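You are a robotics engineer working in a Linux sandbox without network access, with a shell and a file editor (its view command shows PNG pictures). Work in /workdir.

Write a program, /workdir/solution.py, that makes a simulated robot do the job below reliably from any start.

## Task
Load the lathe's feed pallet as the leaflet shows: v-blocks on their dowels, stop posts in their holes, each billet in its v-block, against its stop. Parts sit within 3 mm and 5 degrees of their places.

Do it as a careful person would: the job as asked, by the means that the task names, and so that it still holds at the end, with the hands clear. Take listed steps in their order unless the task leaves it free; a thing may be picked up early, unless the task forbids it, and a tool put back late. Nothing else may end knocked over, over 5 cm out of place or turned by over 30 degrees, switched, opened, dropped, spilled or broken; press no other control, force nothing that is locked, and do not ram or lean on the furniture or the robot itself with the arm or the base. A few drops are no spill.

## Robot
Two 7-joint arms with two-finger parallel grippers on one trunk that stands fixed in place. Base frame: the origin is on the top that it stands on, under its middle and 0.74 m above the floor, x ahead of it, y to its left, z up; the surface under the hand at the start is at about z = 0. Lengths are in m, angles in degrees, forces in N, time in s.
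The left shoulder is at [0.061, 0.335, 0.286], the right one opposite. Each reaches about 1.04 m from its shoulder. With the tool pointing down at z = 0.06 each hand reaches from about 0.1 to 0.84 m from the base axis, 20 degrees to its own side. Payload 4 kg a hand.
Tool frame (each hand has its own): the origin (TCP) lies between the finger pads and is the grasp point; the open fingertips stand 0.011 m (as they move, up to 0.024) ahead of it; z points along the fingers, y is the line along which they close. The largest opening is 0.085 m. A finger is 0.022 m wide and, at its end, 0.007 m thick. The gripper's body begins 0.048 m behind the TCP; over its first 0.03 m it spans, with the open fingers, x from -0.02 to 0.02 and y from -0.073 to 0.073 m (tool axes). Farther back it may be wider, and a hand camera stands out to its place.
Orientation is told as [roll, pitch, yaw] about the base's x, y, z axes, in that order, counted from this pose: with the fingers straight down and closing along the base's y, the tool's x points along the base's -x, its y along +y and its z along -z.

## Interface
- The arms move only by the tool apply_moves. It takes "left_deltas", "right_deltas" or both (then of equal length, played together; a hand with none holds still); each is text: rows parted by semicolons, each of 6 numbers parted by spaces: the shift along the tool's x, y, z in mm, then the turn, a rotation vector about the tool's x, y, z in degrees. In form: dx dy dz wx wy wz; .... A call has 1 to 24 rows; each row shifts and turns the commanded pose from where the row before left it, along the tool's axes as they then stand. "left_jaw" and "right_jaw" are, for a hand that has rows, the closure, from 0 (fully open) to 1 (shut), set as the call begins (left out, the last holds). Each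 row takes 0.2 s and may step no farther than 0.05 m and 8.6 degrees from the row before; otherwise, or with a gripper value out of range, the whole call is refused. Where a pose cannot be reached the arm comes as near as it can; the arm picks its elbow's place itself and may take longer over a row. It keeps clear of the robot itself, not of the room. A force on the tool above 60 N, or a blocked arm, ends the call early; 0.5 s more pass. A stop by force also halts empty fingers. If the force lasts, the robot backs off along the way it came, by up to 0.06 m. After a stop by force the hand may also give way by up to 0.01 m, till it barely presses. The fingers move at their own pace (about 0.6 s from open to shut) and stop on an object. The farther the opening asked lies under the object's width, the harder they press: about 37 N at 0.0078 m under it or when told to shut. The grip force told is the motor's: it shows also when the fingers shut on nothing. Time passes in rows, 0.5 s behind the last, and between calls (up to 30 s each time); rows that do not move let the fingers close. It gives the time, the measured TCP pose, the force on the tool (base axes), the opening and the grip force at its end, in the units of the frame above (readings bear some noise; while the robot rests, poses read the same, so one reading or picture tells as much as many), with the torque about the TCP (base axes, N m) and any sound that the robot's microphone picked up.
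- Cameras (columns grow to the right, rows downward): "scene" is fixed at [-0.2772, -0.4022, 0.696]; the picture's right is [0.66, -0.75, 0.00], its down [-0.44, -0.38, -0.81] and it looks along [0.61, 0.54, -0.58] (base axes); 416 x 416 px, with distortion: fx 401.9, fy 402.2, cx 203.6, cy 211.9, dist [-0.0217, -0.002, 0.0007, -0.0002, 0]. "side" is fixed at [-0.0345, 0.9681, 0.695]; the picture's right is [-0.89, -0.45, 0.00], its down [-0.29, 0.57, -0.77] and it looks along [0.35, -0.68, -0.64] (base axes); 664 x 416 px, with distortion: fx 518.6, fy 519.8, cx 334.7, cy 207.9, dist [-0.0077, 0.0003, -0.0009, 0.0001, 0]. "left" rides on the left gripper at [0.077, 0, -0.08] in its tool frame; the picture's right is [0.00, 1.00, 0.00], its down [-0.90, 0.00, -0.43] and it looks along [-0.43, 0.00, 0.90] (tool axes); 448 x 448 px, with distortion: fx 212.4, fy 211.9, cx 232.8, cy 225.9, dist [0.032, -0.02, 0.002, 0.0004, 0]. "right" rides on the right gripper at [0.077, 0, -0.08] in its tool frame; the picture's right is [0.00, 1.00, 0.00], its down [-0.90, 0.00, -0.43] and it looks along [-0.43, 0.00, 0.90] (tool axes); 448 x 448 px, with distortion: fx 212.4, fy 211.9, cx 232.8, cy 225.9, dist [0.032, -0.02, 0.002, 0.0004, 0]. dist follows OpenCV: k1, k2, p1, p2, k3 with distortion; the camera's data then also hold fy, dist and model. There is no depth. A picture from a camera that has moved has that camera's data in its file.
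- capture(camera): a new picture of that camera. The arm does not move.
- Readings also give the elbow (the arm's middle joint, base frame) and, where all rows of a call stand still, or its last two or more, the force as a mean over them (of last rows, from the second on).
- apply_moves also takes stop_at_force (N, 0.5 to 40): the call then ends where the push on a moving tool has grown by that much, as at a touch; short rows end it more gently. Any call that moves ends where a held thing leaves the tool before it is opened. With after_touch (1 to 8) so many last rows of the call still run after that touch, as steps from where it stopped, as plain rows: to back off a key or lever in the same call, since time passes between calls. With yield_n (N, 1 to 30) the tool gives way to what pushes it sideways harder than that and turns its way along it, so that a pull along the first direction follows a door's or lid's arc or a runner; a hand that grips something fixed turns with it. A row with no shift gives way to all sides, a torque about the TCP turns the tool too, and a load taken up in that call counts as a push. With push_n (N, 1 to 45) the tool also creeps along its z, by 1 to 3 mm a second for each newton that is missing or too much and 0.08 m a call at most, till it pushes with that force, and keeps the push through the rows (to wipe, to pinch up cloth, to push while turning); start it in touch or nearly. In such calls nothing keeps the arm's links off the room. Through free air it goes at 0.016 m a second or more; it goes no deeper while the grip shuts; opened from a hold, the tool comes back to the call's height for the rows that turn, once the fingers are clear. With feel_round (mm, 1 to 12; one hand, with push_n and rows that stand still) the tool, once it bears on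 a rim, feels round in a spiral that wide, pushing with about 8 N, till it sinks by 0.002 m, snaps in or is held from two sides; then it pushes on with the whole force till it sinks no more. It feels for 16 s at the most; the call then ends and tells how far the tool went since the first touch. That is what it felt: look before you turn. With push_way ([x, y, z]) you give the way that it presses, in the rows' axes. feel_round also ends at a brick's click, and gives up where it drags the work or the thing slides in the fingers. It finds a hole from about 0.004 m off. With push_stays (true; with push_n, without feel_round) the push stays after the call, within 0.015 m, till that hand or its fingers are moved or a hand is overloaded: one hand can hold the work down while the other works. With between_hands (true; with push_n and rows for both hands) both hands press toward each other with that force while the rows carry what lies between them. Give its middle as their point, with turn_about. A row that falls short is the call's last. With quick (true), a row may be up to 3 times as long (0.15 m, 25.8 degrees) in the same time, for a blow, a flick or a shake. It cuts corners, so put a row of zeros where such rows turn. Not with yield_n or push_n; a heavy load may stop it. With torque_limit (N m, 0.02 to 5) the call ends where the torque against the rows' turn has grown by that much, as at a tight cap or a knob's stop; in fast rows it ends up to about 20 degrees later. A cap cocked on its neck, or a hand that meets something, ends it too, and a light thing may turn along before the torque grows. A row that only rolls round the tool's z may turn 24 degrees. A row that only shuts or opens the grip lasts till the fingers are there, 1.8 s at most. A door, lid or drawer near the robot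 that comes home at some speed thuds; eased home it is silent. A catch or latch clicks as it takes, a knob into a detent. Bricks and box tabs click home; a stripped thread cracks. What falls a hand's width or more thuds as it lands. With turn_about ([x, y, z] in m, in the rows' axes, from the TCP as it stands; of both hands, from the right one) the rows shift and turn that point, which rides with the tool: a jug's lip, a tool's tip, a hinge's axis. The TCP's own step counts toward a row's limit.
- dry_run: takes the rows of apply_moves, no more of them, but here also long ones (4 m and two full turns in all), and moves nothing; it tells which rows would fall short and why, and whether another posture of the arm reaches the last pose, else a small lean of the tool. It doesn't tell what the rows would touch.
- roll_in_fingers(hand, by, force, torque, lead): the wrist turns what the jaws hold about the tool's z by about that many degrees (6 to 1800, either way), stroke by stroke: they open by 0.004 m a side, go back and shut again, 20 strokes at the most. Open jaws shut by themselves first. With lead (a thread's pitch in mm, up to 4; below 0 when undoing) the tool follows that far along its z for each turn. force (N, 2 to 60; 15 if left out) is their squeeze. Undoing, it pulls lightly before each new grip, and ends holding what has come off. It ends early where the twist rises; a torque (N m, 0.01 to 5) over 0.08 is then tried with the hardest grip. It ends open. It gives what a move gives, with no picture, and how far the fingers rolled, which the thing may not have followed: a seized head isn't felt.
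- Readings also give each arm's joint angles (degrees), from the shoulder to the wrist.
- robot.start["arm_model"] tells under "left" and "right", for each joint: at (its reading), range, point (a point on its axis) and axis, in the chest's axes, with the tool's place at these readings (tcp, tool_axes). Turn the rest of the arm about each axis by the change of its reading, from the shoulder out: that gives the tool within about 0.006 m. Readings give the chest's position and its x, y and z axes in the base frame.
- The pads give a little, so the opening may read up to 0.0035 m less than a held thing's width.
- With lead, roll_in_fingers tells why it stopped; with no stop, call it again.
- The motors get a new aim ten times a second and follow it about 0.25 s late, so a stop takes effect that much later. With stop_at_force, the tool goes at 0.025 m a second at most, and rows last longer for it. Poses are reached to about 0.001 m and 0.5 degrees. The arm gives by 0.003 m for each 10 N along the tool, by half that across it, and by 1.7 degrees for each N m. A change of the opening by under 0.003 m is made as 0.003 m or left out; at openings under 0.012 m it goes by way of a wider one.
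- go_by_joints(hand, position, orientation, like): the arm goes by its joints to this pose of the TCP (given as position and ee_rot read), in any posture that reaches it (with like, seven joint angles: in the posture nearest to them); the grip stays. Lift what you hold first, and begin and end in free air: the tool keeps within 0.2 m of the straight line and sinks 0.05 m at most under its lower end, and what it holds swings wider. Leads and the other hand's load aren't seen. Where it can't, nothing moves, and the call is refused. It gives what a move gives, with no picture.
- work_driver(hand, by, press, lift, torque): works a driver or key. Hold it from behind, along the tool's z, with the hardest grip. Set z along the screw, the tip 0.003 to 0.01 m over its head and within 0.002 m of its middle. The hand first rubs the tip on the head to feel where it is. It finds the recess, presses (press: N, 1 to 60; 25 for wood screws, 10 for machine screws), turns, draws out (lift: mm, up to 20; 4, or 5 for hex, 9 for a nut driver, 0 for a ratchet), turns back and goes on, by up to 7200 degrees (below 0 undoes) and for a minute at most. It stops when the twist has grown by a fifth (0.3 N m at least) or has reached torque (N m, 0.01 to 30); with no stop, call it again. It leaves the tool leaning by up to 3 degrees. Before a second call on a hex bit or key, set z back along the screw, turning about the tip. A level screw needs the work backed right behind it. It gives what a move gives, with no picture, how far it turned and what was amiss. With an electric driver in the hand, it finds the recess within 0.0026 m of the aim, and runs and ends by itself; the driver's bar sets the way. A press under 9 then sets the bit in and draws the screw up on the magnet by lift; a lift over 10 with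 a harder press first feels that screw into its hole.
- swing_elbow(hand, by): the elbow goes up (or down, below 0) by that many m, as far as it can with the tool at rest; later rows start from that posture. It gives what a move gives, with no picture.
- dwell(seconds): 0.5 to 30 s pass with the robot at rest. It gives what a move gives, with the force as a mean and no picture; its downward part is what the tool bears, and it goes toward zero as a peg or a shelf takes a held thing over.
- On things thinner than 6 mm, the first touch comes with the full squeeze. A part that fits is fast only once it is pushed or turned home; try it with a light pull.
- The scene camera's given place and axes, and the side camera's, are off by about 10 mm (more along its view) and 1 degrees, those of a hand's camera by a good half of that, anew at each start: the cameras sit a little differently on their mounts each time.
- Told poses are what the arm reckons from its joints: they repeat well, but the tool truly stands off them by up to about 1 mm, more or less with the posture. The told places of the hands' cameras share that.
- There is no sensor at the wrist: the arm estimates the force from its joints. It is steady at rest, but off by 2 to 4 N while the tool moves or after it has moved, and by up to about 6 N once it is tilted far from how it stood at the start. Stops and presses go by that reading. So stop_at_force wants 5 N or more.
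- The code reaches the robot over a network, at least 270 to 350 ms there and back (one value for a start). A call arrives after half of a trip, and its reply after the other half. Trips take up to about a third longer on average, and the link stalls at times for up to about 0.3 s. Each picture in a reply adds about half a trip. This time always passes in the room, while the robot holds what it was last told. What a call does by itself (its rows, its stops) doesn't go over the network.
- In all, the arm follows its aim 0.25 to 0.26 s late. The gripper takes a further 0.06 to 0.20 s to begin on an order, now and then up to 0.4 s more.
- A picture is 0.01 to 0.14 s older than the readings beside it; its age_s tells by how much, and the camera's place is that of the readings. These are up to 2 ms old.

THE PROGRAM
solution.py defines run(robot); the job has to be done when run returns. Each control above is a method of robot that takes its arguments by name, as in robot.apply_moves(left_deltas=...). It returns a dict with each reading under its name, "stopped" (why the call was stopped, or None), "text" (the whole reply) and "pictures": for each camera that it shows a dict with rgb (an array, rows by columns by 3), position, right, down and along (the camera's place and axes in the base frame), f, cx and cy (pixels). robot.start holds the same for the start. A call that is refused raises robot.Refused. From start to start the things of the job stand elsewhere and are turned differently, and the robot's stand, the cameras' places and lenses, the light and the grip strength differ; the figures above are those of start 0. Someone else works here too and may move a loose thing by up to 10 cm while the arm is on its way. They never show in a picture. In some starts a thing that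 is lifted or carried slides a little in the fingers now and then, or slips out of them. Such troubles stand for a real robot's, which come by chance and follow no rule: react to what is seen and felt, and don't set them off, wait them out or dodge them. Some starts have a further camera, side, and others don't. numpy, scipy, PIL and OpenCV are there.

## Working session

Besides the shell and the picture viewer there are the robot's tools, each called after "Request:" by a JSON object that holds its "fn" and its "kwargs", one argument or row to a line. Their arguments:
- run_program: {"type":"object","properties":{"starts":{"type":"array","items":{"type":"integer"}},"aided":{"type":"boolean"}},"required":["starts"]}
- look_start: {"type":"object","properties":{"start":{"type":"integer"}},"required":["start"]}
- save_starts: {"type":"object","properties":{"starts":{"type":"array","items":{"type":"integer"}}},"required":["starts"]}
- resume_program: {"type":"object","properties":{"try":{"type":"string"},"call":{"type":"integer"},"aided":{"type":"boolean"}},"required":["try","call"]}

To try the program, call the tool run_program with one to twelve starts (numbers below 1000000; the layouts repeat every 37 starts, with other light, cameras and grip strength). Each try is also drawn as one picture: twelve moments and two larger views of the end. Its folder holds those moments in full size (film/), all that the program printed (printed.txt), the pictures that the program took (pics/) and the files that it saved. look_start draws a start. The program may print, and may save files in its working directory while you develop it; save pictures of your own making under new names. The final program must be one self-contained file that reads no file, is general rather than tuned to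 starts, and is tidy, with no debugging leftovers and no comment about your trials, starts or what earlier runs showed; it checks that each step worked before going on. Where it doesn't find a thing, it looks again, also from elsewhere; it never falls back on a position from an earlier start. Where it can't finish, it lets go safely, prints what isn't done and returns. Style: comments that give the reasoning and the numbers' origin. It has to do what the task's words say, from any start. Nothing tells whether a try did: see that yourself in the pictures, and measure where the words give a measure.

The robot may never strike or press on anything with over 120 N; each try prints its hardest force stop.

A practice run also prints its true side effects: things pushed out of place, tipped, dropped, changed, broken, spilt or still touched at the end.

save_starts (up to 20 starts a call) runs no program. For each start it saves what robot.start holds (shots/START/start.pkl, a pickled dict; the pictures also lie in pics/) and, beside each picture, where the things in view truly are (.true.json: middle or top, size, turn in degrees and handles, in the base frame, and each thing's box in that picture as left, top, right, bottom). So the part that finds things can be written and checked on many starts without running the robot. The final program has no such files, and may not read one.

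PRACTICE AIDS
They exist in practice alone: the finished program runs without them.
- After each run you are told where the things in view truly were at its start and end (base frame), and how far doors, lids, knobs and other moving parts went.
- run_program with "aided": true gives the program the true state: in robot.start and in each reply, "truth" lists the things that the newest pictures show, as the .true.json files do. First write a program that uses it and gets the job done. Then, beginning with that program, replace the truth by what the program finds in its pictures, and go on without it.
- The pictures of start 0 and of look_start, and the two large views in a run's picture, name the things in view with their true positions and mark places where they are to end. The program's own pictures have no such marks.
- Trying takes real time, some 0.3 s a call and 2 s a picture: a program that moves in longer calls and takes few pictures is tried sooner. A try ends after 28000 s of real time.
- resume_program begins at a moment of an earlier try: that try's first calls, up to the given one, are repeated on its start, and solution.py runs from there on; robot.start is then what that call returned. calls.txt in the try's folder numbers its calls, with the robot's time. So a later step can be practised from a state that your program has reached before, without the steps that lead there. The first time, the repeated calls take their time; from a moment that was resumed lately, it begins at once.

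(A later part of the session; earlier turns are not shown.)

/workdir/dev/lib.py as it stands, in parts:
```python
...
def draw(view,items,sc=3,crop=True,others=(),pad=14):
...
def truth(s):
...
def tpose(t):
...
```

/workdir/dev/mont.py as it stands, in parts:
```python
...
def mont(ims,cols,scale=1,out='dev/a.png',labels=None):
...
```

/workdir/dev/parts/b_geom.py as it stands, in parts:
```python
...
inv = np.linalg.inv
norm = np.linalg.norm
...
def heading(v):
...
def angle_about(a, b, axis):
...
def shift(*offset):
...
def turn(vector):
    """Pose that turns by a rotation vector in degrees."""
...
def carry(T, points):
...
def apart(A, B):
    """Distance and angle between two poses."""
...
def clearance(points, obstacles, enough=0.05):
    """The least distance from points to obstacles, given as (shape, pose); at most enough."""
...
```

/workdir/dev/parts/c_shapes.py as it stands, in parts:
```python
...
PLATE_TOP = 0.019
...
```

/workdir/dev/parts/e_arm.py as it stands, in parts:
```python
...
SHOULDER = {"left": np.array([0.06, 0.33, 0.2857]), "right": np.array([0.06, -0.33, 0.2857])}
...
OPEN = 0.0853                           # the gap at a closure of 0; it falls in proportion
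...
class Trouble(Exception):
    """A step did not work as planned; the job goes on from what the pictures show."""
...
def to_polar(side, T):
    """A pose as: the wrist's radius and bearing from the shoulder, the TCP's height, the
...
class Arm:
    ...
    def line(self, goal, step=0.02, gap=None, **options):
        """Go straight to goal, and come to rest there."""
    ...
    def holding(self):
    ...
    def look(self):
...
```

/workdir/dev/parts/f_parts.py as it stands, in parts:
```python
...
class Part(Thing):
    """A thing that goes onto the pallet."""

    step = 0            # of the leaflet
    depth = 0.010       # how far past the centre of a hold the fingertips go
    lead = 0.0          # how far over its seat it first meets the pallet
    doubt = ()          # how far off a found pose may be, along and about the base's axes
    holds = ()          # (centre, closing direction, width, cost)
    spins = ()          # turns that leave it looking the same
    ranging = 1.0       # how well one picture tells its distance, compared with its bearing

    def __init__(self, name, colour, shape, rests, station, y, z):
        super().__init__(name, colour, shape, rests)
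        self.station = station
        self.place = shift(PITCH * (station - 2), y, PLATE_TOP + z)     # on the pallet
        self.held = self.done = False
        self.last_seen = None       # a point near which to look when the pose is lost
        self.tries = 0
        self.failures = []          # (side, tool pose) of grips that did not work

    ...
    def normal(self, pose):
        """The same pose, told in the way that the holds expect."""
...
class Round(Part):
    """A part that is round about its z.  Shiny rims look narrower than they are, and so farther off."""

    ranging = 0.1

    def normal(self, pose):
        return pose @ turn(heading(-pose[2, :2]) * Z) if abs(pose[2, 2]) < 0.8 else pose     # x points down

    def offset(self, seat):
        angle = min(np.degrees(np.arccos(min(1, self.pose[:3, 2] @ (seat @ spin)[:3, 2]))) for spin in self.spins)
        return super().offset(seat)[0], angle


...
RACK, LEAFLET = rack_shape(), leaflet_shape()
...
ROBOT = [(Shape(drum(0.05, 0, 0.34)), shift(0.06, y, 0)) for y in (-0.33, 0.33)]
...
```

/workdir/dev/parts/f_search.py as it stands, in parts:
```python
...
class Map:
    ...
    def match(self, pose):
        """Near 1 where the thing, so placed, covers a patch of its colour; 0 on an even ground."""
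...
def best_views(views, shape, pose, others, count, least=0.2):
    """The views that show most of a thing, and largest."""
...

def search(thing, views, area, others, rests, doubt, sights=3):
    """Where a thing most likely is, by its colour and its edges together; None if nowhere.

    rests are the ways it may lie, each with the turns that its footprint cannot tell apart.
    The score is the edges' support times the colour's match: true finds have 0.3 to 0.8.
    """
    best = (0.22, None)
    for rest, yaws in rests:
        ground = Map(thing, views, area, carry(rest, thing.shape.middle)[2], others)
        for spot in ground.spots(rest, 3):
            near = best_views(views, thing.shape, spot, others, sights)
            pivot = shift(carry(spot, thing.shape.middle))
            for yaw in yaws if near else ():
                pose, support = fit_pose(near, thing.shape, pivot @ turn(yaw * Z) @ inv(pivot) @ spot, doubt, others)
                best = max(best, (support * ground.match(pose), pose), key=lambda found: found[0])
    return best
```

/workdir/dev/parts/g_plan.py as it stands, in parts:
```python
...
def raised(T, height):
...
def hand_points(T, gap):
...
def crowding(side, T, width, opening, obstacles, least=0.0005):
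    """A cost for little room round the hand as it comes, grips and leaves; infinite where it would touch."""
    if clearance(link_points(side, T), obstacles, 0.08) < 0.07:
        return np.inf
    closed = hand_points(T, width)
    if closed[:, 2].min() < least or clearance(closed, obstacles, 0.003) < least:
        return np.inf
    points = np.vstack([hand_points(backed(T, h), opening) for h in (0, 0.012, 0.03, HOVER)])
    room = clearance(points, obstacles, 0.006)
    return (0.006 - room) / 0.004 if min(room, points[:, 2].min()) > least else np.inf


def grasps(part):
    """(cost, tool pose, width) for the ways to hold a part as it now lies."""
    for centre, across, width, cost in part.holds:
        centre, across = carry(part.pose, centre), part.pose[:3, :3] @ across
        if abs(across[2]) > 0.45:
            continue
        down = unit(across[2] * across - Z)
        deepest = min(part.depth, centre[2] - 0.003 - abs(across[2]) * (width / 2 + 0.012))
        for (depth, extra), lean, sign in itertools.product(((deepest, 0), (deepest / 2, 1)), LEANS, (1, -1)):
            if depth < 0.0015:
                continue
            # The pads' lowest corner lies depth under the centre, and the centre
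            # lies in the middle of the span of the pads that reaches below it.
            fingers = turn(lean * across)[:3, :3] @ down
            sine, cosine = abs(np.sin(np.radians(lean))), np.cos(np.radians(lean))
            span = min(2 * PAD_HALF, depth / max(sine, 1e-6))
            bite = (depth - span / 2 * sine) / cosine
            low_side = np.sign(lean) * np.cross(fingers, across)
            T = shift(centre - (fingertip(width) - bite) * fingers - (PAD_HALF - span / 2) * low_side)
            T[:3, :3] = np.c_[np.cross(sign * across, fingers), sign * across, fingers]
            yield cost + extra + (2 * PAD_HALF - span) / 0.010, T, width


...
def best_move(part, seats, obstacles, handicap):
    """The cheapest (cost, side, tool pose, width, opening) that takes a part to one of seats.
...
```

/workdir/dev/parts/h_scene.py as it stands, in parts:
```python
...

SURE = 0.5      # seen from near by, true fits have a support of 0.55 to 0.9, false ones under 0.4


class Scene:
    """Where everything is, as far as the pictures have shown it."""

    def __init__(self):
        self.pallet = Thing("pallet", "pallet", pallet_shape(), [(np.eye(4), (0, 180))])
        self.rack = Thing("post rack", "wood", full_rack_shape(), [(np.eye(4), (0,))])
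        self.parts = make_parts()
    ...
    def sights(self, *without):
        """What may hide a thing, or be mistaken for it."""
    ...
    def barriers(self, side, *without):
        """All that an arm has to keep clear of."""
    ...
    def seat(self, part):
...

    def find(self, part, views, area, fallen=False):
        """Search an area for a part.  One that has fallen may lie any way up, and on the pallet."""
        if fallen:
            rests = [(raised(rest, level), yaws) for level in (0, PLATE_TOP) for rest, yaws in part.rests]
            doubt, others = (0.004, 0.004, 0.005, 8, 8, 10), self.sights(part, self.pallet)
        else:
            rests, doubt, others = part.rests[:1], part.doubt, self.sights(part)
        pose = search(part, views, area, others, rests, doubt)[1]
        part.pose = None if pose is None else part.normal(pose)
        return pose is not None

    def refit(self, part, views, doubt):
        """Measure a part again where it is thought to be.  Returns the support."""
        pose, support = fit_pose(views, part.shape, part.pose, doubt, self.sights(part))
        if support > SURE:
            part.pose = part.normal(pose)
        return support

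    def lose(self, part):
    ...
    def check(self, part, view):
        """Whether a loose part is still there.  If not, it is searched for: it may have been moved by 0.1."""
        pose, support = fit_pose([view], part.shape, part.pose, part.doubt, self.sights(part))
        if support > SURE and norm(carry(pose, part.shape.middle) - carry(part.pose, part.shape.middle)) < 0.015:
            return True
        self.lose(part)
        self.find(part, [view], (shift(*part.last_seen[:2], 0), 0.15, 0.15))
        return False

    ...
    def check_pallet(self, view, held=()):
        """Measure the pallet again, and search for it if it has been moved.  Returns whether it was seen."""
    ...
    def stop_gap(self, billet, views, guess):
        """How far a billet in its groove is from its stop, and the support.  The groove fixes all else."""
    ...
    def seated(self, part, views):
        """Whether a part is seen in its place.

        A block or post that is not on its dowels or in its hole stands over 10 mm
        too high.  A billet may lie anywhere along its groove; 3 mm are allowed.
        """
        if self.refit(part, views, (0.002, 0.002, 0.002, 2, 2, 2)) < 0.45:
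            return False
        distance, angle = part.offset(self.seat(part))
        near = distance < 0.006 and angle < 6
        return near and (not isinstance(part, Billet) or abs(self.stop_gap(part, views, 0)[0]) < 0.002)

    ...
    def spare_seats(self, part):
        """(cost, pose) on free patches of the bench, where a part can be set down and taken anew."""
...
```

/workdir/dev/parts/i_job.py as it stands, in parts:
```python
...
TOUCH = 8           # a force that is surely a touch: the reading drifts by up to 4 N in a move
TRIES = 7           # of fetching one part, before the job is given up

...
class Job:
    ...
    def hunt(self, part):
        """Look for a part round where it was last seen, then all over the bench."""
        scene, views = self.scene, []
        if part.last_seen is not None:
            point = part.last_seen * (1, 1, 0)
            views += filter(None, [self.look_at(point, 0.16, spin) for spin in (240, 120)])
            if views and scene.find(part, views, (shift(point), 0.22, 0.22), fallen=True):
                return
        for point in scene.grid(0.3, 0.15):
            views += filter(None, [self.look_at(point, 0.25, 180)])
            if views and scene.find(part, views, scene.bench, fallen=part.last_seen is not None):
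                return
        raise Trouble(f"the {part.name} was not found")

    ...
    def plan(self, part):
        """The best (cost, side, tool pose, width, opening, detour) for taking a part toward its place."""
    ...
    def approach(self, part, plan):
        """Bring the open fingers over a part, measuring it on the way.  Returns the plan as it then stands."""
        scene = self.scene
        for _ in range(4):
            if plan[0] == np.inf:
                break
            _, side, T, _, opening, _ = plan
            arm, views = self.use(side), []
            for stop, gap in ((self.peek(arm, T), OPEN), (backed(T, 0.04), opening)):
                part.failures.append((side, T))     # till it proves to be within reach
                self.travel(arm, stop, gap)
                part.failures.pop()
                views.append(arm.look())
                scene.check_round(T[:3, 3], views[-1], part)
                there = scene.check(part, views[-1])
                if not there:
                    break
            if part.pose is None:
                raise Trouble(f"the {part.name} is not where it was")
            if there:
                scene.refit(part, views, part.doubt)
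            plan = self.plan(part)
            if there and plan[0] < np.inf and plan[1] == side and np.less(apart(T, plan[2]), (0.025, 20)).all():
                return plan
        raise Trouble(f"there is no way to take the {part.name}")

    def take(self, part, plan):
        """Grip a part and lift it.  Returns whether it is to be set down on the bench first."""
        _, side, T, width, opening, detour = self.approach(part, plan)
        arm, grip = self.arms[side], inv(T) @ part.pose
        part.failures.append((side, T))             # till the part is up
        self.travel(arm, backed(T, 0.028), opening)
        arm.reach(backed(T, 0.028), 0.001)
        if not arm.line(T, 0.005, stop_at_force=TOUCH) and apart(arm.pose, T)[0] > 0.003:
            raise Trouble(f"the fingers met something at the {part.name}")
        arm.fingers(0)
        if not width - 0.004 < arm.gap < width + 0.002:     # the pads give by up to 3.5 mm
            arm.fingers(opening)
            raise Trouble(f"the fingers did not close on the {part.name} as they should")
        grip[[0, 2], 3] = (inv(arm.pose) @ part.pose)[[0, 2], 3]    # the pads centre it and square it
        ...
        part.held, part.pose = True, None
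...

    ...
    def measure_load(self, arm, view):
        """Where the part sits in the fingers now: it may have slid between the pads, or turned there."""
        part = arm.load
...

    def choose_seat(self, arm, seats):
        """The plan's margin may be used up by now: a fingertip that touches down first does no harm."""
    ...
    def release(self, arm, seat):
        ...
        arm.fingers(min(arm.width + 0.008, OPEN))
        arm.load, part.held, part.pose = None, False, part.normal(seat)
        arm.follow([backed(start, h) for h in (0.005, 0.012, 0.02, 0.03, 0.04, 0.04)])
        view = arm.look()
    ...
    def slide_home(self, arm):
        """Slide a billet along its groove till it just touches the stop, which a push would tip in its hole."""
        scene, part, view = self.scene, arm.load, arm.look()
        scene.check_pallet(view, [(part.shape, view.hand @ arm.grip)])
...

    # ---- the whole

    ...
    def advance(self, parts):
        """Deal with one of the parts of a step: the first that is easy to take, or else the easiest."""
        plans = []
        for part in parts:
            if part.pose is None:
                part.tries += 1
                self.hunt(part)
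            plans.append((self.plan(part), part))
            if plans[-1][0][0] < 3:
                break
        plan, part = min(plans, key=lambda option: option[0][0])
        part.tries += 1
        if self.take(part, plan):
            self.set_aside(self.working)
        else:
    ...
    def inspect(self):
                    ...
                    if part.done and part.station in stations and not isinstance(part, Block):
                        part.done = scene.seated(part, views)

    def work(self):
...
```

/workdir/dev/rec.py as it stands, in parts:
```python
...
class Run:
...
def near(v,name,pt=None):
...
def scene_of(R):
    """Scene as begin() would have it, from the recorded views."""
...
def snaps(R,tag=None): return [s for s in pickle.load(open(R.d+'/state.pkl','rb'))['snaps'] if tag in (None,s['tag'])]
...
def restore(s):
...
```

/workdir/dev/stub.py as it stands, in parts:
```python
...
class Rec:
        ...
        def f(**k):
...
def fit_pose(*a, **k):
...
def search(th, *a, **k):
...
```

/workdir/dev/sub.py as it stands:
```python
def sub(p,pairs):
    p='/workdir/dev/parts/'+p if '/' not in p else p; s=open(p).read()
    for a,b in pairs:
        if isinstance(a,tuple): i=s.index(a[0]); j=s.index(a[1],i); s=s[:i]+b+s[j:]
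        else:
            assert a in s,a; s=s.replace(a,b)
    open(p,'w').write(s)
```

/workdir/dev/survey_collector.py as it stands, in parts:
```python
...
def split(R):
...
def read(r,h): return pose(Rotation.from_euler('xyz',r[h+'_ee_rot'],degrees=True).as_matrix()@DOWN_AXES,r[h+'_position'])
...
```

View /workdir/dev/a.png

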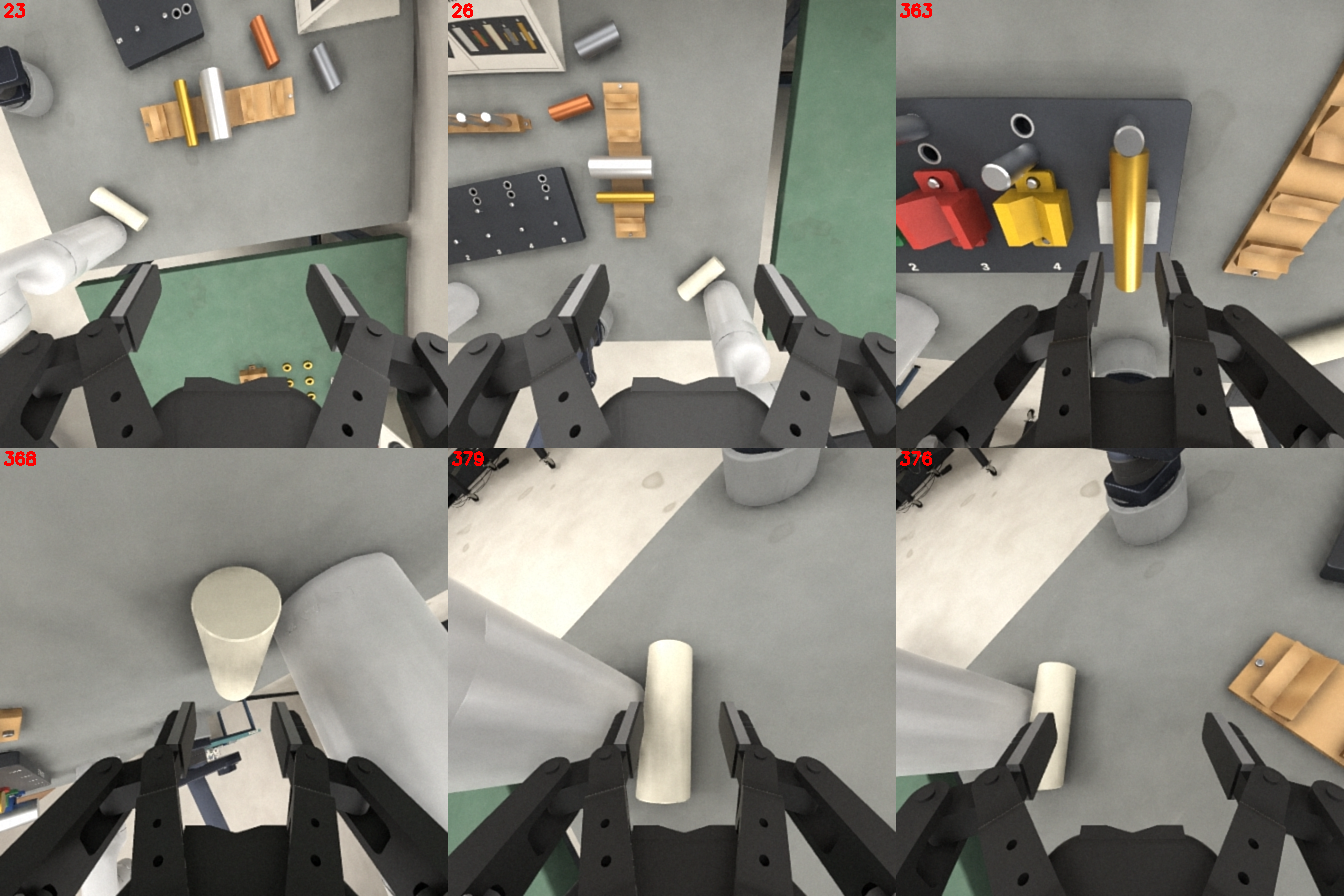

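```bash
cd /workdir; python3 dev/gaps.py 017; grep -B7 -A3 "NOT SEATED alumin" runs/017_start21/log.txt | cut -c1-150; grep -B8 -A1 "SEATED brass" runs/017_start4/log.txt | cut -c1-150
```

```text
start10 alu 1.4 t0 [0.3 0.1] | cop 0.3 t0 [-0.4 -0.2] | nyl 0.5 t0 [-0.8 -0.8] | ste 1.3 t0 [-0.6 0.1] | bra -0.6 t0 [-0.2 -0.6]
start12 alu 0.5 t0 [-0.2 0.3] | cop 0.3 t0 [-0.5 0.1] | nyl 0.5 t0 [-0.3 -0.5] | ste 1.3 t0 [0.3 0.7] | bra -0.5 t1 [-0.2 -1.3]
start13 
start21 alu 0.1 t0 [2.4 5.2 -0.1] | bra 0.1 t0 [-0.1]
start24 alu 0.3 t0 [-0.9 0.4] | cop 0.2 t0 [-0.1 -0.7] | nyl 0.3 t0 [0.1 0.5] | ste 0.1 t1 [-0.3 -1.0] | bra 0.3 t0 [0.7 -0.7]
_start3 alu 0.1 t0 [-0.7 -0.6] | cop 0.1 t0 [2.4 4.7 1.0 -0.0] | nyl 0.1 t0 [-0.1 -0.7] | ste 0.1 t0 [0.6 0.3] | bra 0.1 t0 [0.1 -0.5]
start30 alu 0.0 t0 [-0.1 -0.7] | cop 0.0 t0 [0.6 -0.6] | nyl 0.0 t0 [-0.5 -0.4] | ste 1.0 t0 [-0.4 0.1] | bra 1.0 t0 [0.4 0.4]
_start4 alu -0.5 t0 [-0.4 -1.0] | cop 0.3 t0 [-0.1 -0.7] | nyl -0.5 t0 [0.1 -0.7] | ste 0.1 t0 [-0.0 -0.5] | bra 2.6 t0 [1.8 2.1]
_start6 alu -0.4 t0 [0.1 -0.4] | cop 1.6 t0 [0.1 1.0] | nyl -0.3 t0 [-0.7 -0.6] | ste -0.5 t2 [-1.3 -1.5] | bra 0.9 t0 [-0.4 -0.6]
_start7 alu -0.2 t0 [-0.4 -0.1] | cop -0.8 t0 [-0.7 -0.0] | nyl 0.7 t0 [-0.5 -0.2] | ste 0.5 t0 [-0.5 -0.5] | bra -0.2 t0 [-0.5 -0.5]
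_start8 alu 0.9 t0 [-0.2 0.7] | cop 0.7 t0 [-0.0 -0.7] | nyl 0.0 t0 [-0.4 0.1] | ste 0.4 t0 [0.3 -0.3] | bra 0.9 t0 [-0.3 -0.5]
_start9 alu -0.9 t0 [-0.5 -0.8] | cop 0.1 t0 [0.5 -0.3] | nyl 0.1 t0 [-0.2 -0.3] | ste 0.1 t0 [-0.2 -0.7] | bra 0.2 t0 [0.4 -0.4]
0.27235040557847284 0.6382794183611946
309 631s pallet 0.76 moved(-0.3 0.3 0.1)0.1deg err(-0.0 -0.5 -0.4) tilt 0
311 635s guarded free off (-0.3 0.7 4.5) 0.4deg F (0.8 1.3 1.9)
312 635s pallet 0.76 moved(0.1 0.1 0.2)0.0deg err(0.0 -0.4 -0.2) tilt 0
312 635s stopgap aluminium billet guess 5.5 seen 5.8 sup 0.75 err(-0.2 0.3 -0.3) tilt 23
317 645s pallet 0.82 moved(-0.0 -0.1 -0.5)0.0deg err(0.0 -0.5 -0.7) tilt 0
317 645s refit aluminium billet 0.69 moved(-2.5 0.2 -0.4)0.2deg err(0.1 0.9 -0.7) tilt 22
317 645s stopgap aluminium billet guess 0.0 seen 2.4 sup 0.69 err(0.1 0.9 -0.8) tilt 22
317 645s NOT SEATED aluminium billet 2.5mm 0.1deg
317 645s plan aluminium billet 2.96 right [0.7, 75.64, 0.08, -0.0, 0.0, 294.47] (0.045, 0.061, False)
321 650s refit aluminium billet 0.74 moved(0.2 -0.1 -0.1)0.1deg err(0.3 0.8 -0.9) tilt 22
321 650s plan aluminium billet 2.94 right [0.7, 75.62, 0.08, 0.0, -0.0, 294.52] (0.045, 0.061, False)
380 786s TRUESLIDE brass billet world (1.1 0.5 2.5) tool (-0.8 0.3 -2.6) tilt 2 foot/top [0.054, 0.083]
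380 786s pallet 0.87 moved(-0.0 0.2 0.1)0.0deg err(-0.4 0.4 0.4) tilt 0
385 793s guarded free off (0.1 0.5 3.1) 0.5deg F (-1.4 -1.0 2.1)
386 793s pallet 0.83 moved(-0.2 -0.2 -0.1)0.1deg err(-0.6 0.3 0.3) tilt 0
386 793s stopgap brass billet guess 4.3 seen 5.0 sup 0.69 err(0.7 0.2 -0.1) tilt 2
391 802s pallet 0.90 moved(0.2 0.2 0.2)0.1deg err(-0.4 0.4 0.5) tilt 0
391 802s refit brass billet 0.79 moved(1.8 0.4 -1.8)0.8deg err(-1.3 -0.2 -1.9) tilt 3
391 802s stopgap brass billet guess 0.0 seen 1.8 sup 0.71 err(-1.4 -0.2 -0.0) tilt 3
391 802s SEATED brass billet 2.8mm 0.9deg
391 802s plan copper billet 0.97 right [0.47, 28.21, 0.04, 0.0, -0.0, 318.36] (0.028, 0.044, False)
--
460 947s SEATED stop post 4 0.7mm 0.8deg
460 947s refit stop post 5 0.81 moved(-0.3 1.5 0.6)2.6deg err(-1.1 0.7 0.0) tilt 0
460 947s SEATED stop post 5 1.6mm 2.9deg
460 947s refit nylon billet 0.89 moved(-0.8 0.3 0.5)0.6deg err(-0.6 -0.8 0.3) tilt 3
460 947s stopgap nylon billet guess 0.0 seen -0.7 sup 0.89 err(-0.5 -0.9 0.2) tilt 3
460 947s SEATED nylon billet 0.8mm 0.1deg
460 947s refit brass billet 0.82 moved(0.1 0.9 1.0)1.1deg err(-0.7 -0.1 -1.6) tilt 5
460 947s stopgap brass billet guess 0.0 seen 2.1 sup 0.82 err(-0.7 -0.3 -1.0) tilt 5
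460 947s NOT SEATED brass billet 2.5mm 0.3deg
460 947s refit steel billet 0.67 moved(-0.7 0.1 0.8)1.0deg err(-0.0 0.0 -0.9) tilt 0
```

```bash
cd /workdir; python3 - <<'E'
exec(open('/workdir/dev/sub.py').read())
sub('i_job.py',[
(('        """Where the part sits in the fingers now','    def choose_seat'),'''        """Where the part sits in the fingers now: its weight may have drawn it down the pads, or tipped it."""
        part = arm.load
        if not arm.holding():
            raise Trouble(f"the {part.name} has slipped out")
        axes = view.hand @ turn(angle_about(Z, -view.hand[2, :3] * (1, 0, 1), Y) * Y)       # z down the pads
        (pose, support), wide = (fit_pose([view], part.shape, view.hand @ arm.grip,
                                          (0.0007, 0.0005, slide, 0.7, tilt, 0.7), axes=axes)
                                 for slide, tilt in ((0.001, 2), (0.007, 7)))
        if wide[1] > support + 0.05:
            pose, support = wide
        if support > 0.4:
            arm.grip = inv(view.hand) @ pose

'''),
(('        scene, part, view = self.scene, arm.load, arm.look()','    # ---- the whole'),'''        scene, part = self.scene, arm.load
        arm.line(raised(arm.pose, 0.0003))      # pressed into the groove, it would lag behind
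        for _ in range(3):
            view = arm.look()
            scene.check_pallet(view, [(part.shape, view.hand @ arm.grip)])
            felt = -(inv(scene.seat(part)) @ view.hand @ arm.grip)[2, 3]
            seen, support = scene.stop_gap(part, [view], felt)
            gap = seen if support > 0.4 else felt
            if gap < 0.0003:
                return
            arm.line(shift((gap + 0.0005) * scene.pallet.pose[:3, 1]) @ arm.aim, 0.002)

'''),
])
sub('f_parts.py',[('    ranging = 1.0       # how well one picture tells its distance, compared with its bearing\n',''),
('''    """A part that is round about its z.  Shiny rims look narrower than they are, and so farther off."""

    ranging = 0.1
''','''    """A part that is round about its z."""
''')])
E
grep -h " refit " runs/017*/log.txt | python3 -c "
import sys,re,numpy as np,collections
D=collections.defaultdict(list)
for l in sys.stdin:
    m=re.search(r'refit (.*?) (\d\.\d\d) ',l); n=m.group(1); n='post' if 'post' in n else n
    D[n].append(float(m.group(2)))
for k,v in D.items(): print(k,len(v),np.percentile(v,[0,5,25,50,90]).round(2))
"
python3 - <<'E'
exec(open('/workdir/dev/rec.py').read())
R=Run('017_start21'); print([c for c in R.caps if 266<c<290]); A=[R.file[c] for c in R.caps if 267<c<280][:4]
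R=Run('017_start13'); print([c for c in R.caps if 238<c<260]); A+=[R.file[c] for c in R.caps if 238<c<260][:4]
mont(A,4,0.85)
E
```

```text
blue v-block 24 [0.7  0.72 0.79 0.8  0.85]
green v-block 25 [0.67 0.72 0.79 0.81 0.86]
red v-block 24 [0.75 0.76 0.79 0.81 0.85]
yellow v-block 25 [0.68 0.74 0.76 0.78 0.83]
white v-block 25 [0.67 0.73 0.76 0.79 0.81]
post 172 [0.   0.67 0.72 0.76 0.84]
aluminium billet 38 [0.51 0.59 0.69 0.73 0.83]
brass billet 32 [0.66 0.71 0.74 0.79 0.84]
nylon billet 32 [0.8  0.87 0.9  0.91 0.94]
copper billet 33 [0.71 0.72 0.75 0.79 0.83]
steel billet 30 [0.59 0.61 0.67 0.71 0.76]
[271, 273, 275, 277, 279, 286]
[240, 244, 248, 250, 255, 257]
```

View /workdir/dev/a.png

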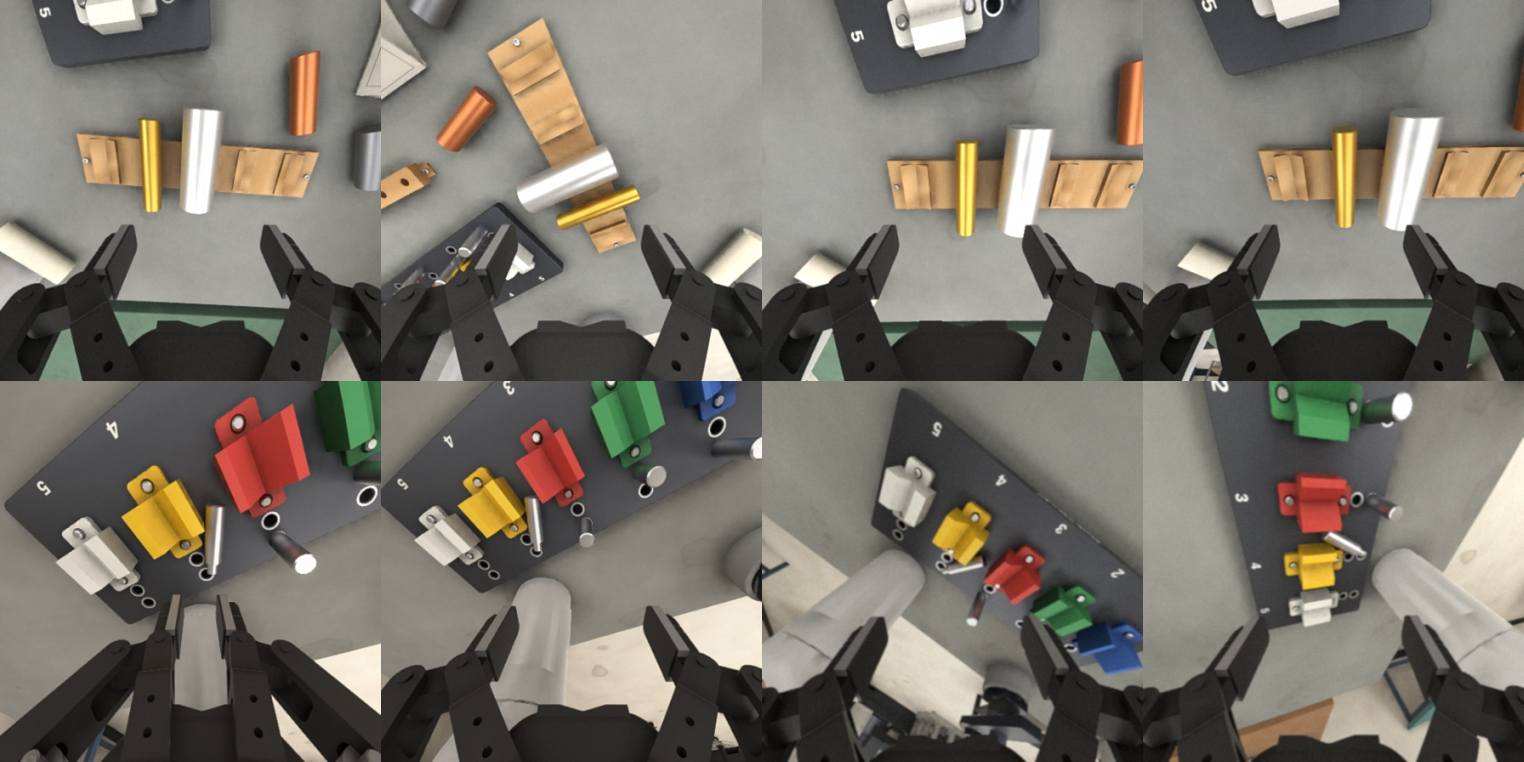

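```bash
cd /workdir; cat > /tmp/t1.py <<'E'
exec(open('/workdir/dev/rec.py').read())
_fp=fit_pose
def fit_pose(*a,**k):
    r=_fp(*a,**k); 
    if VERB: print('   start',carry(a[2],a[1].middle)*1e3,'->',carry(r[0],a[1].middle)*1e3,'axis',r[0][:3,2],'%.2f'%r[1])
    return r
VERB=True
for run,caps in (('017_start21',(271,273)),('017_start13',(248,250))):
    R=Run(run); s=snaps(R,'hunt')[0]; S,p=restore(s); V=[R.view(c) for c in caps]
    t=near(V[0],p.name[:6],np.array([.18,.265,.027]) if '13' in run else None); print(p.name,t)
    print([l for l in R.log if l and caps[0]<=int(l.split()[0])<=caps[1]+2 ])
    pt=np.array(t['centre'])*(1,1,0)
    S.find(p,V,(shift(pt),.22,.22),fallen=True); print(carry(p.pose,p.shape.middle))
    if '21' in run: fit_pose(V,p.shape,tpose(t),p.doubt,S.sights(p))
E
python3 /tmp/t1.py | cut -c1-400
```

```text
aluminium billet {'name': 'aluminium billet', 'centre': [0.38, -0.094, 0.034], 'size': [0.12, 0.045, 0.045], 'yaw': -90.0, 'tilt': 26, 'foot_top_z': [0.004, 0.064]}
['273 554s search aluminium billet 0.39 (380.5 -94.3 33.8) up(-1.0 0.0 -0.0) err(0.5 -0.3 -0.2) tilt 26', '273 554s plan aluminium billet 1.74 right [0.4, 36.33, 0.05, -0.0, -0.0, 233.6] (0.045, 0.061, False)', '275 560s search aluminium billet 0.47 (384.0 -97.7 17.2) up(-1.0 -0.0 -0.1) err(4.0 -3.7 -16.8) tilt 26', '275 560s GONE aluminium billet', '275 560s plan aluminium billet 1.68 right [0.43
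   start [ 380.  -102.    27.5] -> [380.48 -94.22  33.46] axis [ 0.    1.   -0.01] 0.69
   start [384.  -98.   46.5] -> [380.55 -94.32  33.78] axis [ 0.    1.   -0.01] 0.69
[ 0.38 -0.09  0.03]
   start [380. -94.  34.] -> [380.49 -94.19  33.5 ] axis [-0.   -1.    0.01] 0.69
stop post 4 {'name': 'stop post', 'centre': [0.183, 0.265, 0.027], 'size': [0.016, 0.016, 0.065], 'yaw': 65.0, 'tilt': 90, 'foot_top_z': [0.016, 0.038]}
['250 526s search stop post 4 0.31 (174.2 267.3 17.1) up(-1.0 -0.0 -0.0) err(-8.8 2.3 -9.9) tilt 90', '250 526s plan stop post 4 inf', '250 526s plan stop post 5 2.42 right [0.67, 52.59, 0.07, 9.83, -12.62, 37.92] (0.016, 0.032, False)']
   start [259. 393.   8.] -> [255.26 394.03  15.43] axis [-0.93  0.36  0.  ] 0.37
   start [259. 393.   8.] -> [257.93 395.6   17.32] axis [ 0.83 -0.54  0.1 ] 0.44
   start [119. 357.   8.] -> [123.14 354.78   6.63] axis [-0.1   0.97 -0.22] 0.32
   start [119. 357.   8.] -> [121.02 359.26   5.56] axis [ 0.18 -0.97  0.16] 0.34
   start [155. 277.   8.] -> [158.02 282.88   8.37] axis [-0.92  0.36 -0.14] 0.53
   start [155. 277.   8.] -> [160.87 283.82   6.58] axis [ 0.86 -0.48  0.17] 0.57
   start [-29.  429.   32.5] -> [-33.04 429.01  45.28] axis [0.01 0.   1.  ] 0.09
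   start [-29.  301.   32.5] -> [-27.34 303.19  31.06] axis [-0.06 -0.05  1.  ] 0.10
   start [307.  153.   32.5] -> [307.52 146.59  37.94] axis [0.11 0.17 0.98] 0.33
   start [-29.  429.   32.5] -> [-29.28 428.17  31.92] axis [-0.03  0.04 -1.  ] 0.05
   start [-29.  301.   32.5] -> [-27.13 303.6   31.27] axis [ 0.02  0.02 -1.  ] 0.13
   start [307.  153.   32.5] -> [308.48 156.61  32.73] axis [-0.16  0.03 -0.99] 0.29
   start [171. 261.  27.] -> [183.41 263.66  29.29] axis [-0.91  0.41 -0.05] 0.60
   start [171. 261.  27.] -> [177.61 264.69  19.74] axis [ 0.9  -0.43 -0.08] 0.67
   start [271. 365.  27.] -> [262.88 364.5   29.54] axis [ 0.9   0.43 -0.03] 0.36
   start [271. 365.  27.] -> [263.06 369.8   29.01] axis [-0.87 -0.45  0.18] 0.39
   start [295. 145.  27.] -> [287.53 140.52  35.9 ] axis [ 0.83  0.55 -0.12] 0.35
   start [295. 145.  27.] -> [287.08 142.76  39.02] axis [-0.9  -0.4   0.18] 0.39
   start [ -1.  289.   51.5] -> [  0.49 290.72  50.72] axis [-0.07 -0.02  1.  ] 0.10
   start [179.  153.   51.5] -> [183.08 147.08  55.84] axis [0.1  0.06 0.99] 0.17
   start [  7.  417.   51.5] -> [  6.84 412.91  48.01] axis [-0.01  0.04  1.  ] 0.06
   start [ -1.  289.   51.5] -> [  0.12 290.81  50.38] axis [-0.01  0.04 -1.  ] 0.12
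   start [179.  153.   51.5] -> [188.58 152.55  41.71] axis [ 0.08  0.05 -1.  ] 0.22
   start [  7.  417.   51.5] -> [  6.61 414.14  50.1 ] axis [-0.02 -0.09 -1.  ] 0.07
[0.18 0.26 0.02]
```

```bash
cd /workdir; cat > /tmp/t1.py <<'E'
exec(open('/workdir/dev/rec.py').read())
R=Run('017_start21'); s=snaps(R,'plan'); s=[x for x in s if x['call']==273][0]; S,p=restore(s)
ims=[]
for c in (275,277,279):
    v=R.view(c); t=near(v,'alumin'); T=tpose(t)
    for srch in (False,True):
        P,sup=fit_pose([v],p.shape,p.pose,p.doubt,S.sights(p),srch); print(c,sup,P[:3,3]*1e3-np.array(t['centre'])*1e3)
    ims.append(draw(v,[(p.shape,P)],4))
mont(ims,3)
E
python3 /tmp/t1.py | cut -c1-400
```

```text
275 0.6569645505770679 [ 0.33 -0.24 -0.43]
275 0.7034665680782037 [  3.32  -1.87 -15.06]
277 0.6502145066198981 [ 0.43 -0.11 -0.08]
277 0.6502145066198981 [ 0.43 -0.11 -0.08]
279 0.6827224575539241 [0.47 0.23 0.12]
279 0.6830325586270423 [0.47 0.23 0.1 ]
```

View /workdir/dev/a.png

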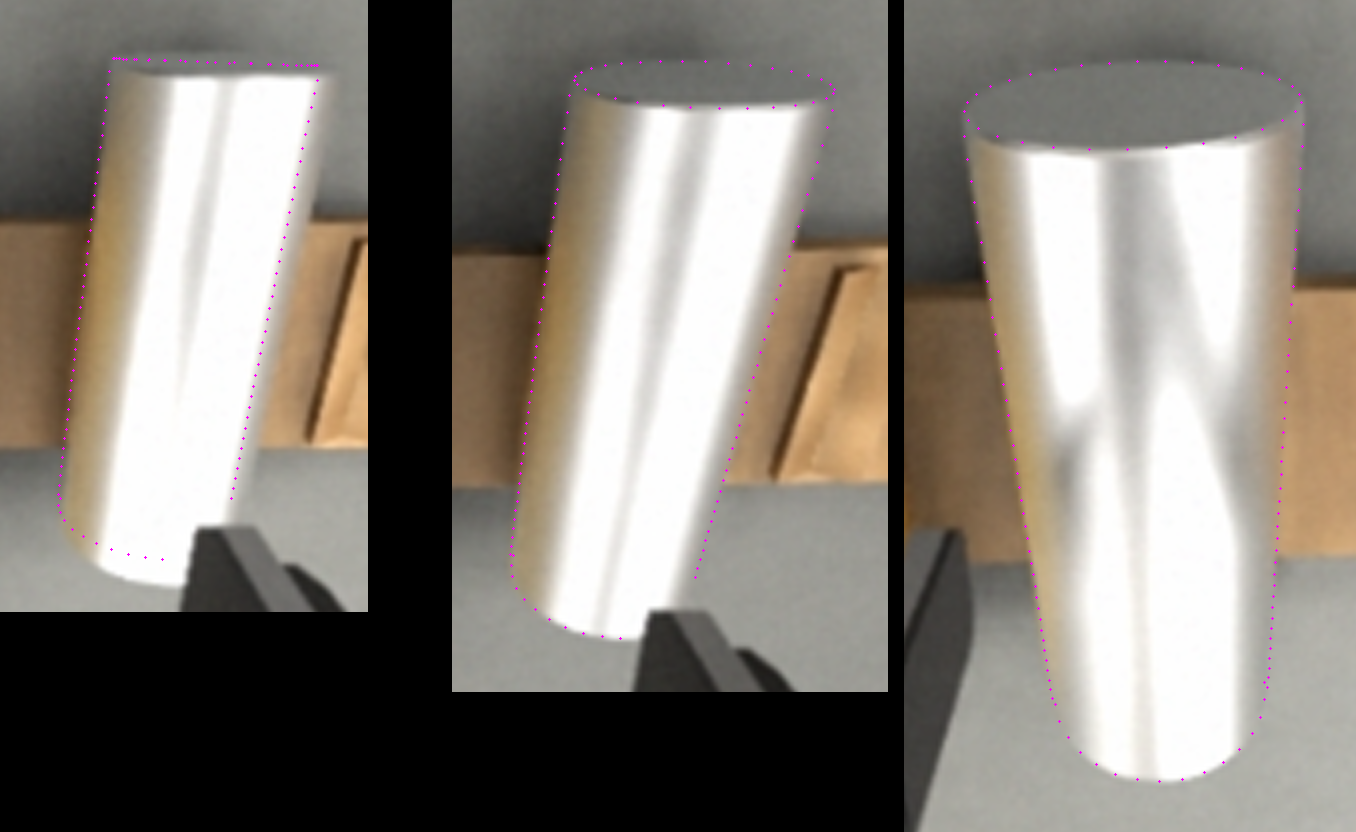

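```bash
cd /workdir; python3 - <<'E'
exec(open('/workdir/dev/sub.py').read())
sub('f_search.py',[
('def search(thing, views, area, others, rests, doubt, sights=3):','def search(thing, views, area, others, rests, doubt, sights=3, possible=lambda pose: True):'),
('''                best = max(best, (support * ground.match(pose), pose), key=lambda found: found[0])
''','''                if possible(pose):
                    best = max(best, (support * ground.match(pose), pose), key=lambda found: found[0])
''')])
sub('f_parts.py',[('self.held = self.done = False','self.held = self.done = self.fallen = False')])
sub('g_plan.py',[
('''    """(cost, tool pose, width) for the ways to hold a part as it now lies."""
''','''    """(cost, tool pose, width) for the ways to hold a part as it now lies."""
    floor = max(0, carry(part.pose, part.shape.corners)[:, 2].min())
'''),
('centre[2] - 0.003 - abs','centre[2] - floor - 0.003 - abs'),
('''    return (0.006 - room) / 0.004 if min(room, points[:, 2].min()) > least else np.inf
''','''    if min(room, points[:, 2].min()) < least:
        return np.inf
    # The robot keeps the hand farther from its own columns than it needs to, and may stop short there.
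    return (0.006 - room) / 0.004 + 5 * (clearance(hand_points(T, OPEN), ROBOT) < 0.012)
''')])
sub('h_scene.py',[
('''false ones under 0.4
''','''false ones under 0.4
ANY_WAY = (0.004, 0.004, 0.005, 8, 8, 10)       # the doubt about a part that has fallen


def fitting_doubt(part, views):
    """A single view cannot tell the height: a shiny part's highlights look like its edges from farther off."""
    doubt = ANY_WAY if part.fallen else part.doubt
    return doubt if len(views) > 1 else np.minimum(doubt, (1, 1, 0.001, 3, 3, 90))
'''),
(('    def find(self, part','    def refit'),'''    def possible(self, part, pose):
        """Whether a part so placed keeps out of the bench and the pallet, give or take 3 mm."""
        middle = carry(pose, part.shape.middle)
        room = min(middle[2], clearance(middle[None], [(self.pallet.shape, self.pallet.pose)]))
        return room > min(part.shape.high - part.shape.low) / 2 - 0.003

    def find(self, part, views, area):
        """Search an area for a part.  One that has fallen may lie any way up, and on the pallet."""
        rests, others = part.rests[:1], self.sights(part)
        if part.fallen:
            rests = [(raised(rest, level), yaws) for level in (0, PLATE_TOP) for rest, yaws in part.rests]
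            others = self.sights(part, self.pallet)
        pose = search(part, views, area, others, rests, fitting_doubt(part, views),
                      possible=lambda pose: self.possible(part, pose))[1]
        part.pose = None if pose is None else part.normal(pose)
        if part.fallen and pose is not None and len(views) > 1:
            self.measure(part, best_views(views, part.shape, pose, others, 3, 0))
        return pose is not None

    def measure(self, part, views):
        """Measure a loose part.  If in doubt, also try it higher, lower, leaning and turned end for end."""
        best = self.refit(part, views, fitting_doubt(part, views))
        for _ in range(2 if part.fallen or best < 0.6 else 0):
            pivot, start = shift(carry(part.pose, part.shape.middle)), part.pose
            level = [axis for axis in start[:3, :3].T if abs(axis[2]) < 0.6]
            changes = [shift(0.012 * Z), shift(-0.012 * Z), turn(180 * Z), turn(180 * level[0])]
            for change in changes + [turn(tilt * axis) for axis in level for tilt in (-22, 22)]:
                pose, support = fit_pose(views, part.shape, pivot @ change @ inv(pivot) @ start, ANY_WAY,
                                         self.sights(part))
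                if support > best + 0.03 and self.possible(part, pose):
                    part.pose, best = part.normal(pose), support
            if part.pose is start:
                break

'''),
('''        if support > SURE:
            part.pose = part.normal(pose)
        return support
''','''        if not self.possible(part, pose):
            return 0
        if support > SURE:
            part.pose = part.normal(pose)
        return support
'''),
('fit_pose([view], part.shape, part.pose, part.doubt, self.sights(part))','fit_pose([view], part.shape, part.pose, fitting_doubt(part, [view]), self.sights(part))'),
("abs(self.stop_gap(part, views, 0)[0]) < 0.002)","abs(self.stop_gap(part, views, 0)[0]) < 0.0018)"),
])
sub('i_job.py',[
('TRIES = 7           # of fetching one part','TRIES = 10          # of looking for or fetching one part'),
('''            point = part.last_seen * (1, 1, 0)
''','''            point, part.fallen = part.last_seen * (1, 1, 0), True
'''),
(', 0.22, 0.22), fallen=True)',', 0.22, 0.22))'),
(', fallen=part.last_seen is not None)',')'),
('scene.refit(part, views, part.doubt)','scene.measure(part, views)'),
('''                return plan
        raise Trouble(f"there is no way''','''                return plan
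        scene.lose(part)        # so that it is looked at afresh
        raise Trouble(f"there is no way'''),
('''        if not arm.line(T, 0.005, stop_at_force=TOUCH) and apart(arm.pose, T)[0] > 0.003:
            raise Trouble(f"the fingers met something at the {part.name}")
''','''        arm.line(T, 0.005, stop_at_force=TOUCH)
        if apart(arm.pose, T)[0] > 0.0035:
            raise Trouble(f"the fingers did not get round the {part.name}")
'''),
('''        arm.load, part.held, part.pose = None, False, part.normal(seat)
''','''        arm.load, part.held, part.fallen, part.pose = None, False, False, part.normal(seat)
'''),
(('        """Deal with one of the parts of a step','        plan, part = min(plans'),'''        """Deal with one of the parts of a step: the first that is easy to take, or else the easiest.

        One that has fallen may lie in the others' way, and so comes first while there is hope.
        """
        plans = []
        for part in sorted(parts, key=lambda part: part.pose is not None and not part.fallen):
            if part.pose is None:
                part.tries += 1
                self.hunt(part)
            plans.append((self.plan(part), part))
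            if plans[-1][0][0] < (np.inf if part.fallen and part.tries < TRIES / 2 else 3):
                break
'''),
('''                        part.done = scene.seated(part, views)
''','''                        clear = best_views(views, part.shape, part.pose, scene.sights(part), 2, 0.6)
                        part.done = not clear or scene.seated(part, clear)
'''),
])
E
grep -h -B1 "shut gap" runs/017*/log.txt | grep guarded | python3 -c "
import sys,re,numpy as np
d=np.array([[float(x) for x in re.search(r'off \((.*?)\)',l).group(1).split()] for l in sys.stdin]); print(len(d),np.percentile(np.linalg.norm(d,axis=1),[50,90,99,100]))"
cat > /tmp/t1.py <<'E'
exec(open('/workdir/dev/rec.py').read())
for run,caps in (('017_start21',(271,273)),('017_start13',(248,250))):
    R=Run(run); s=snaps(R,'hunt')[0]; S,p=restore(s); V=[R.view(c) for c in caps]; p.fallen=True
    t=near(V[0],p.name[:6],np.array([.18,.265,.027]) if '13' in run else None); print(p.name,t)
    pt=np.array(t['centre'])*(1,1,0); t0=time.time()
    S.find(p,V,(shift(pt),.22,.22)); print(carry(p.pose,p.shape.middle)*1e3,p.pose[:3,2],time.time()-t0)
    obs={s:S.barriers(s,p) for s in SHOULDER}
    for seats in ([(0,S.seat(p))],S.spare_seats(p)):
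        t0=time.time(); b=best_move(p,seats,obs,lambda s,T:0); print(b[0],b[1:2],b[3:],to_polar(*b[1:3]) if len(b)>1 else '',time.time()-t0)
    if '21' in run: print(S.check(p,R.view(275)))
E
python3 /tmp/t1.py | cut -c1-400
```

```text
182 [0.66332496 1.06159401 1.3729789  1.57480157]
aluminium billet {'name': 'aluminium billet', 'centre': [0.38, -0.094, 0.034], 'size': [0.12, 0.045, 0.045], 'yaw': -90.0, 'tilt': 26, 'foot_top_z': [0.004, 0.064]}
[380.49 -94.19  33.5 ] [ 0.    1.   -0.01] 2.092007875442505
1.5439176256666143 ('right',) (0.045, 0.061) [ 0.4  36.34  0.05 -0.   -0.   53.52] 0.9059607982635498
0.9468348995185936 ('right',) (0.045, 0.061) [ 0.4  36.34  0.05 -0.   -0.   53.52] 2.6779932975769043
True
stop post 4 {'name': 'stop post', 'centre': [0.183, 0.265, 0.027], 'size': [0.016, 0.016, 0.065], 'yaw': 65.0, 'tilt': 90, 'foot_top_z': [0.016, 0.038]}
[182.79 267.9   30.47] [-0.89  0.44 -0.11] 5.902827501296997
inf () ()  0.5391988754272461
13.917499704192583 ('right',) (0.016, 0.023) [ 0.61 79.07  0.05 -0.   -0.   74.44] 13.711485385894775
```

```bash
cd /workdir; ls runs/012_start5/pics | head -30 | tr '\n' ' '; python3 - <<'E'
exec(open('/workdir/dev/rec.py').read())
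R=Run('012_start5'); S=scene_of(R)
print('rack',S.rack.pose[:3,3],heading(S.rack.pose[:3,0]),'leaf',[(T[:3,3]*1e3,heading(T[:3,0])) for s,T in S.fixtures if s is LEAFLET])
for t in truth(5):
    if 'block' in t['name']: print(t['name'],t['centre'],t['yaw'])
ims=[cv2.imread(f) for f in sorted(glob.glob('/workdir/shots/5/pics/*.png')) if 'scene' in f or 'side' in f]
red=[p for p in S.parts if p.colour=='red'][0]
V=best_views([R.view(c) for c in R.caps],red.shape,red.pose,S.sights(red),2,0)
ims+=[draw(v,[(red.shape,red.pose)]+[f for f in S.fixtures if f[0] is LEAFLET],1,False) for v in V]
mont(ims,2,1.3)
E
```

```text
000_left.json 000_left.png 000_right.json 000_right.png 000_scene.json 000_scene.png 000_side.json 000_side.png 009_left.json 009_left.png 013_left.json 013_left.png 017_left.json 017_left.png 021_left.json 021_left.png 026_right.json 026_right.png 029_right.json 029_right.png 033_right.json 033_right.png 037_right.json 037_right.png 045_right.json 045_right.png 048_right.json 048_right.png 050_right.json 050_right.png rack [ 0.55 -0.12  0.  ] -90.12599215650441 leaf [(array([ 627.02, -204.97,    0.  ]), np.float64(-90.47796441629899))]
blue v-block [0.827, -0.104, 0.017] 150.0
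green v-block [0.968, 0.094, 0.013] -102.0
red v-block [0.889, -0.245, 0.016] -14.0
yellow v-block [0.713, 0.064, 0.014] 107.0
white v-block [0.726, -0.05, 0.012] -34.0
```

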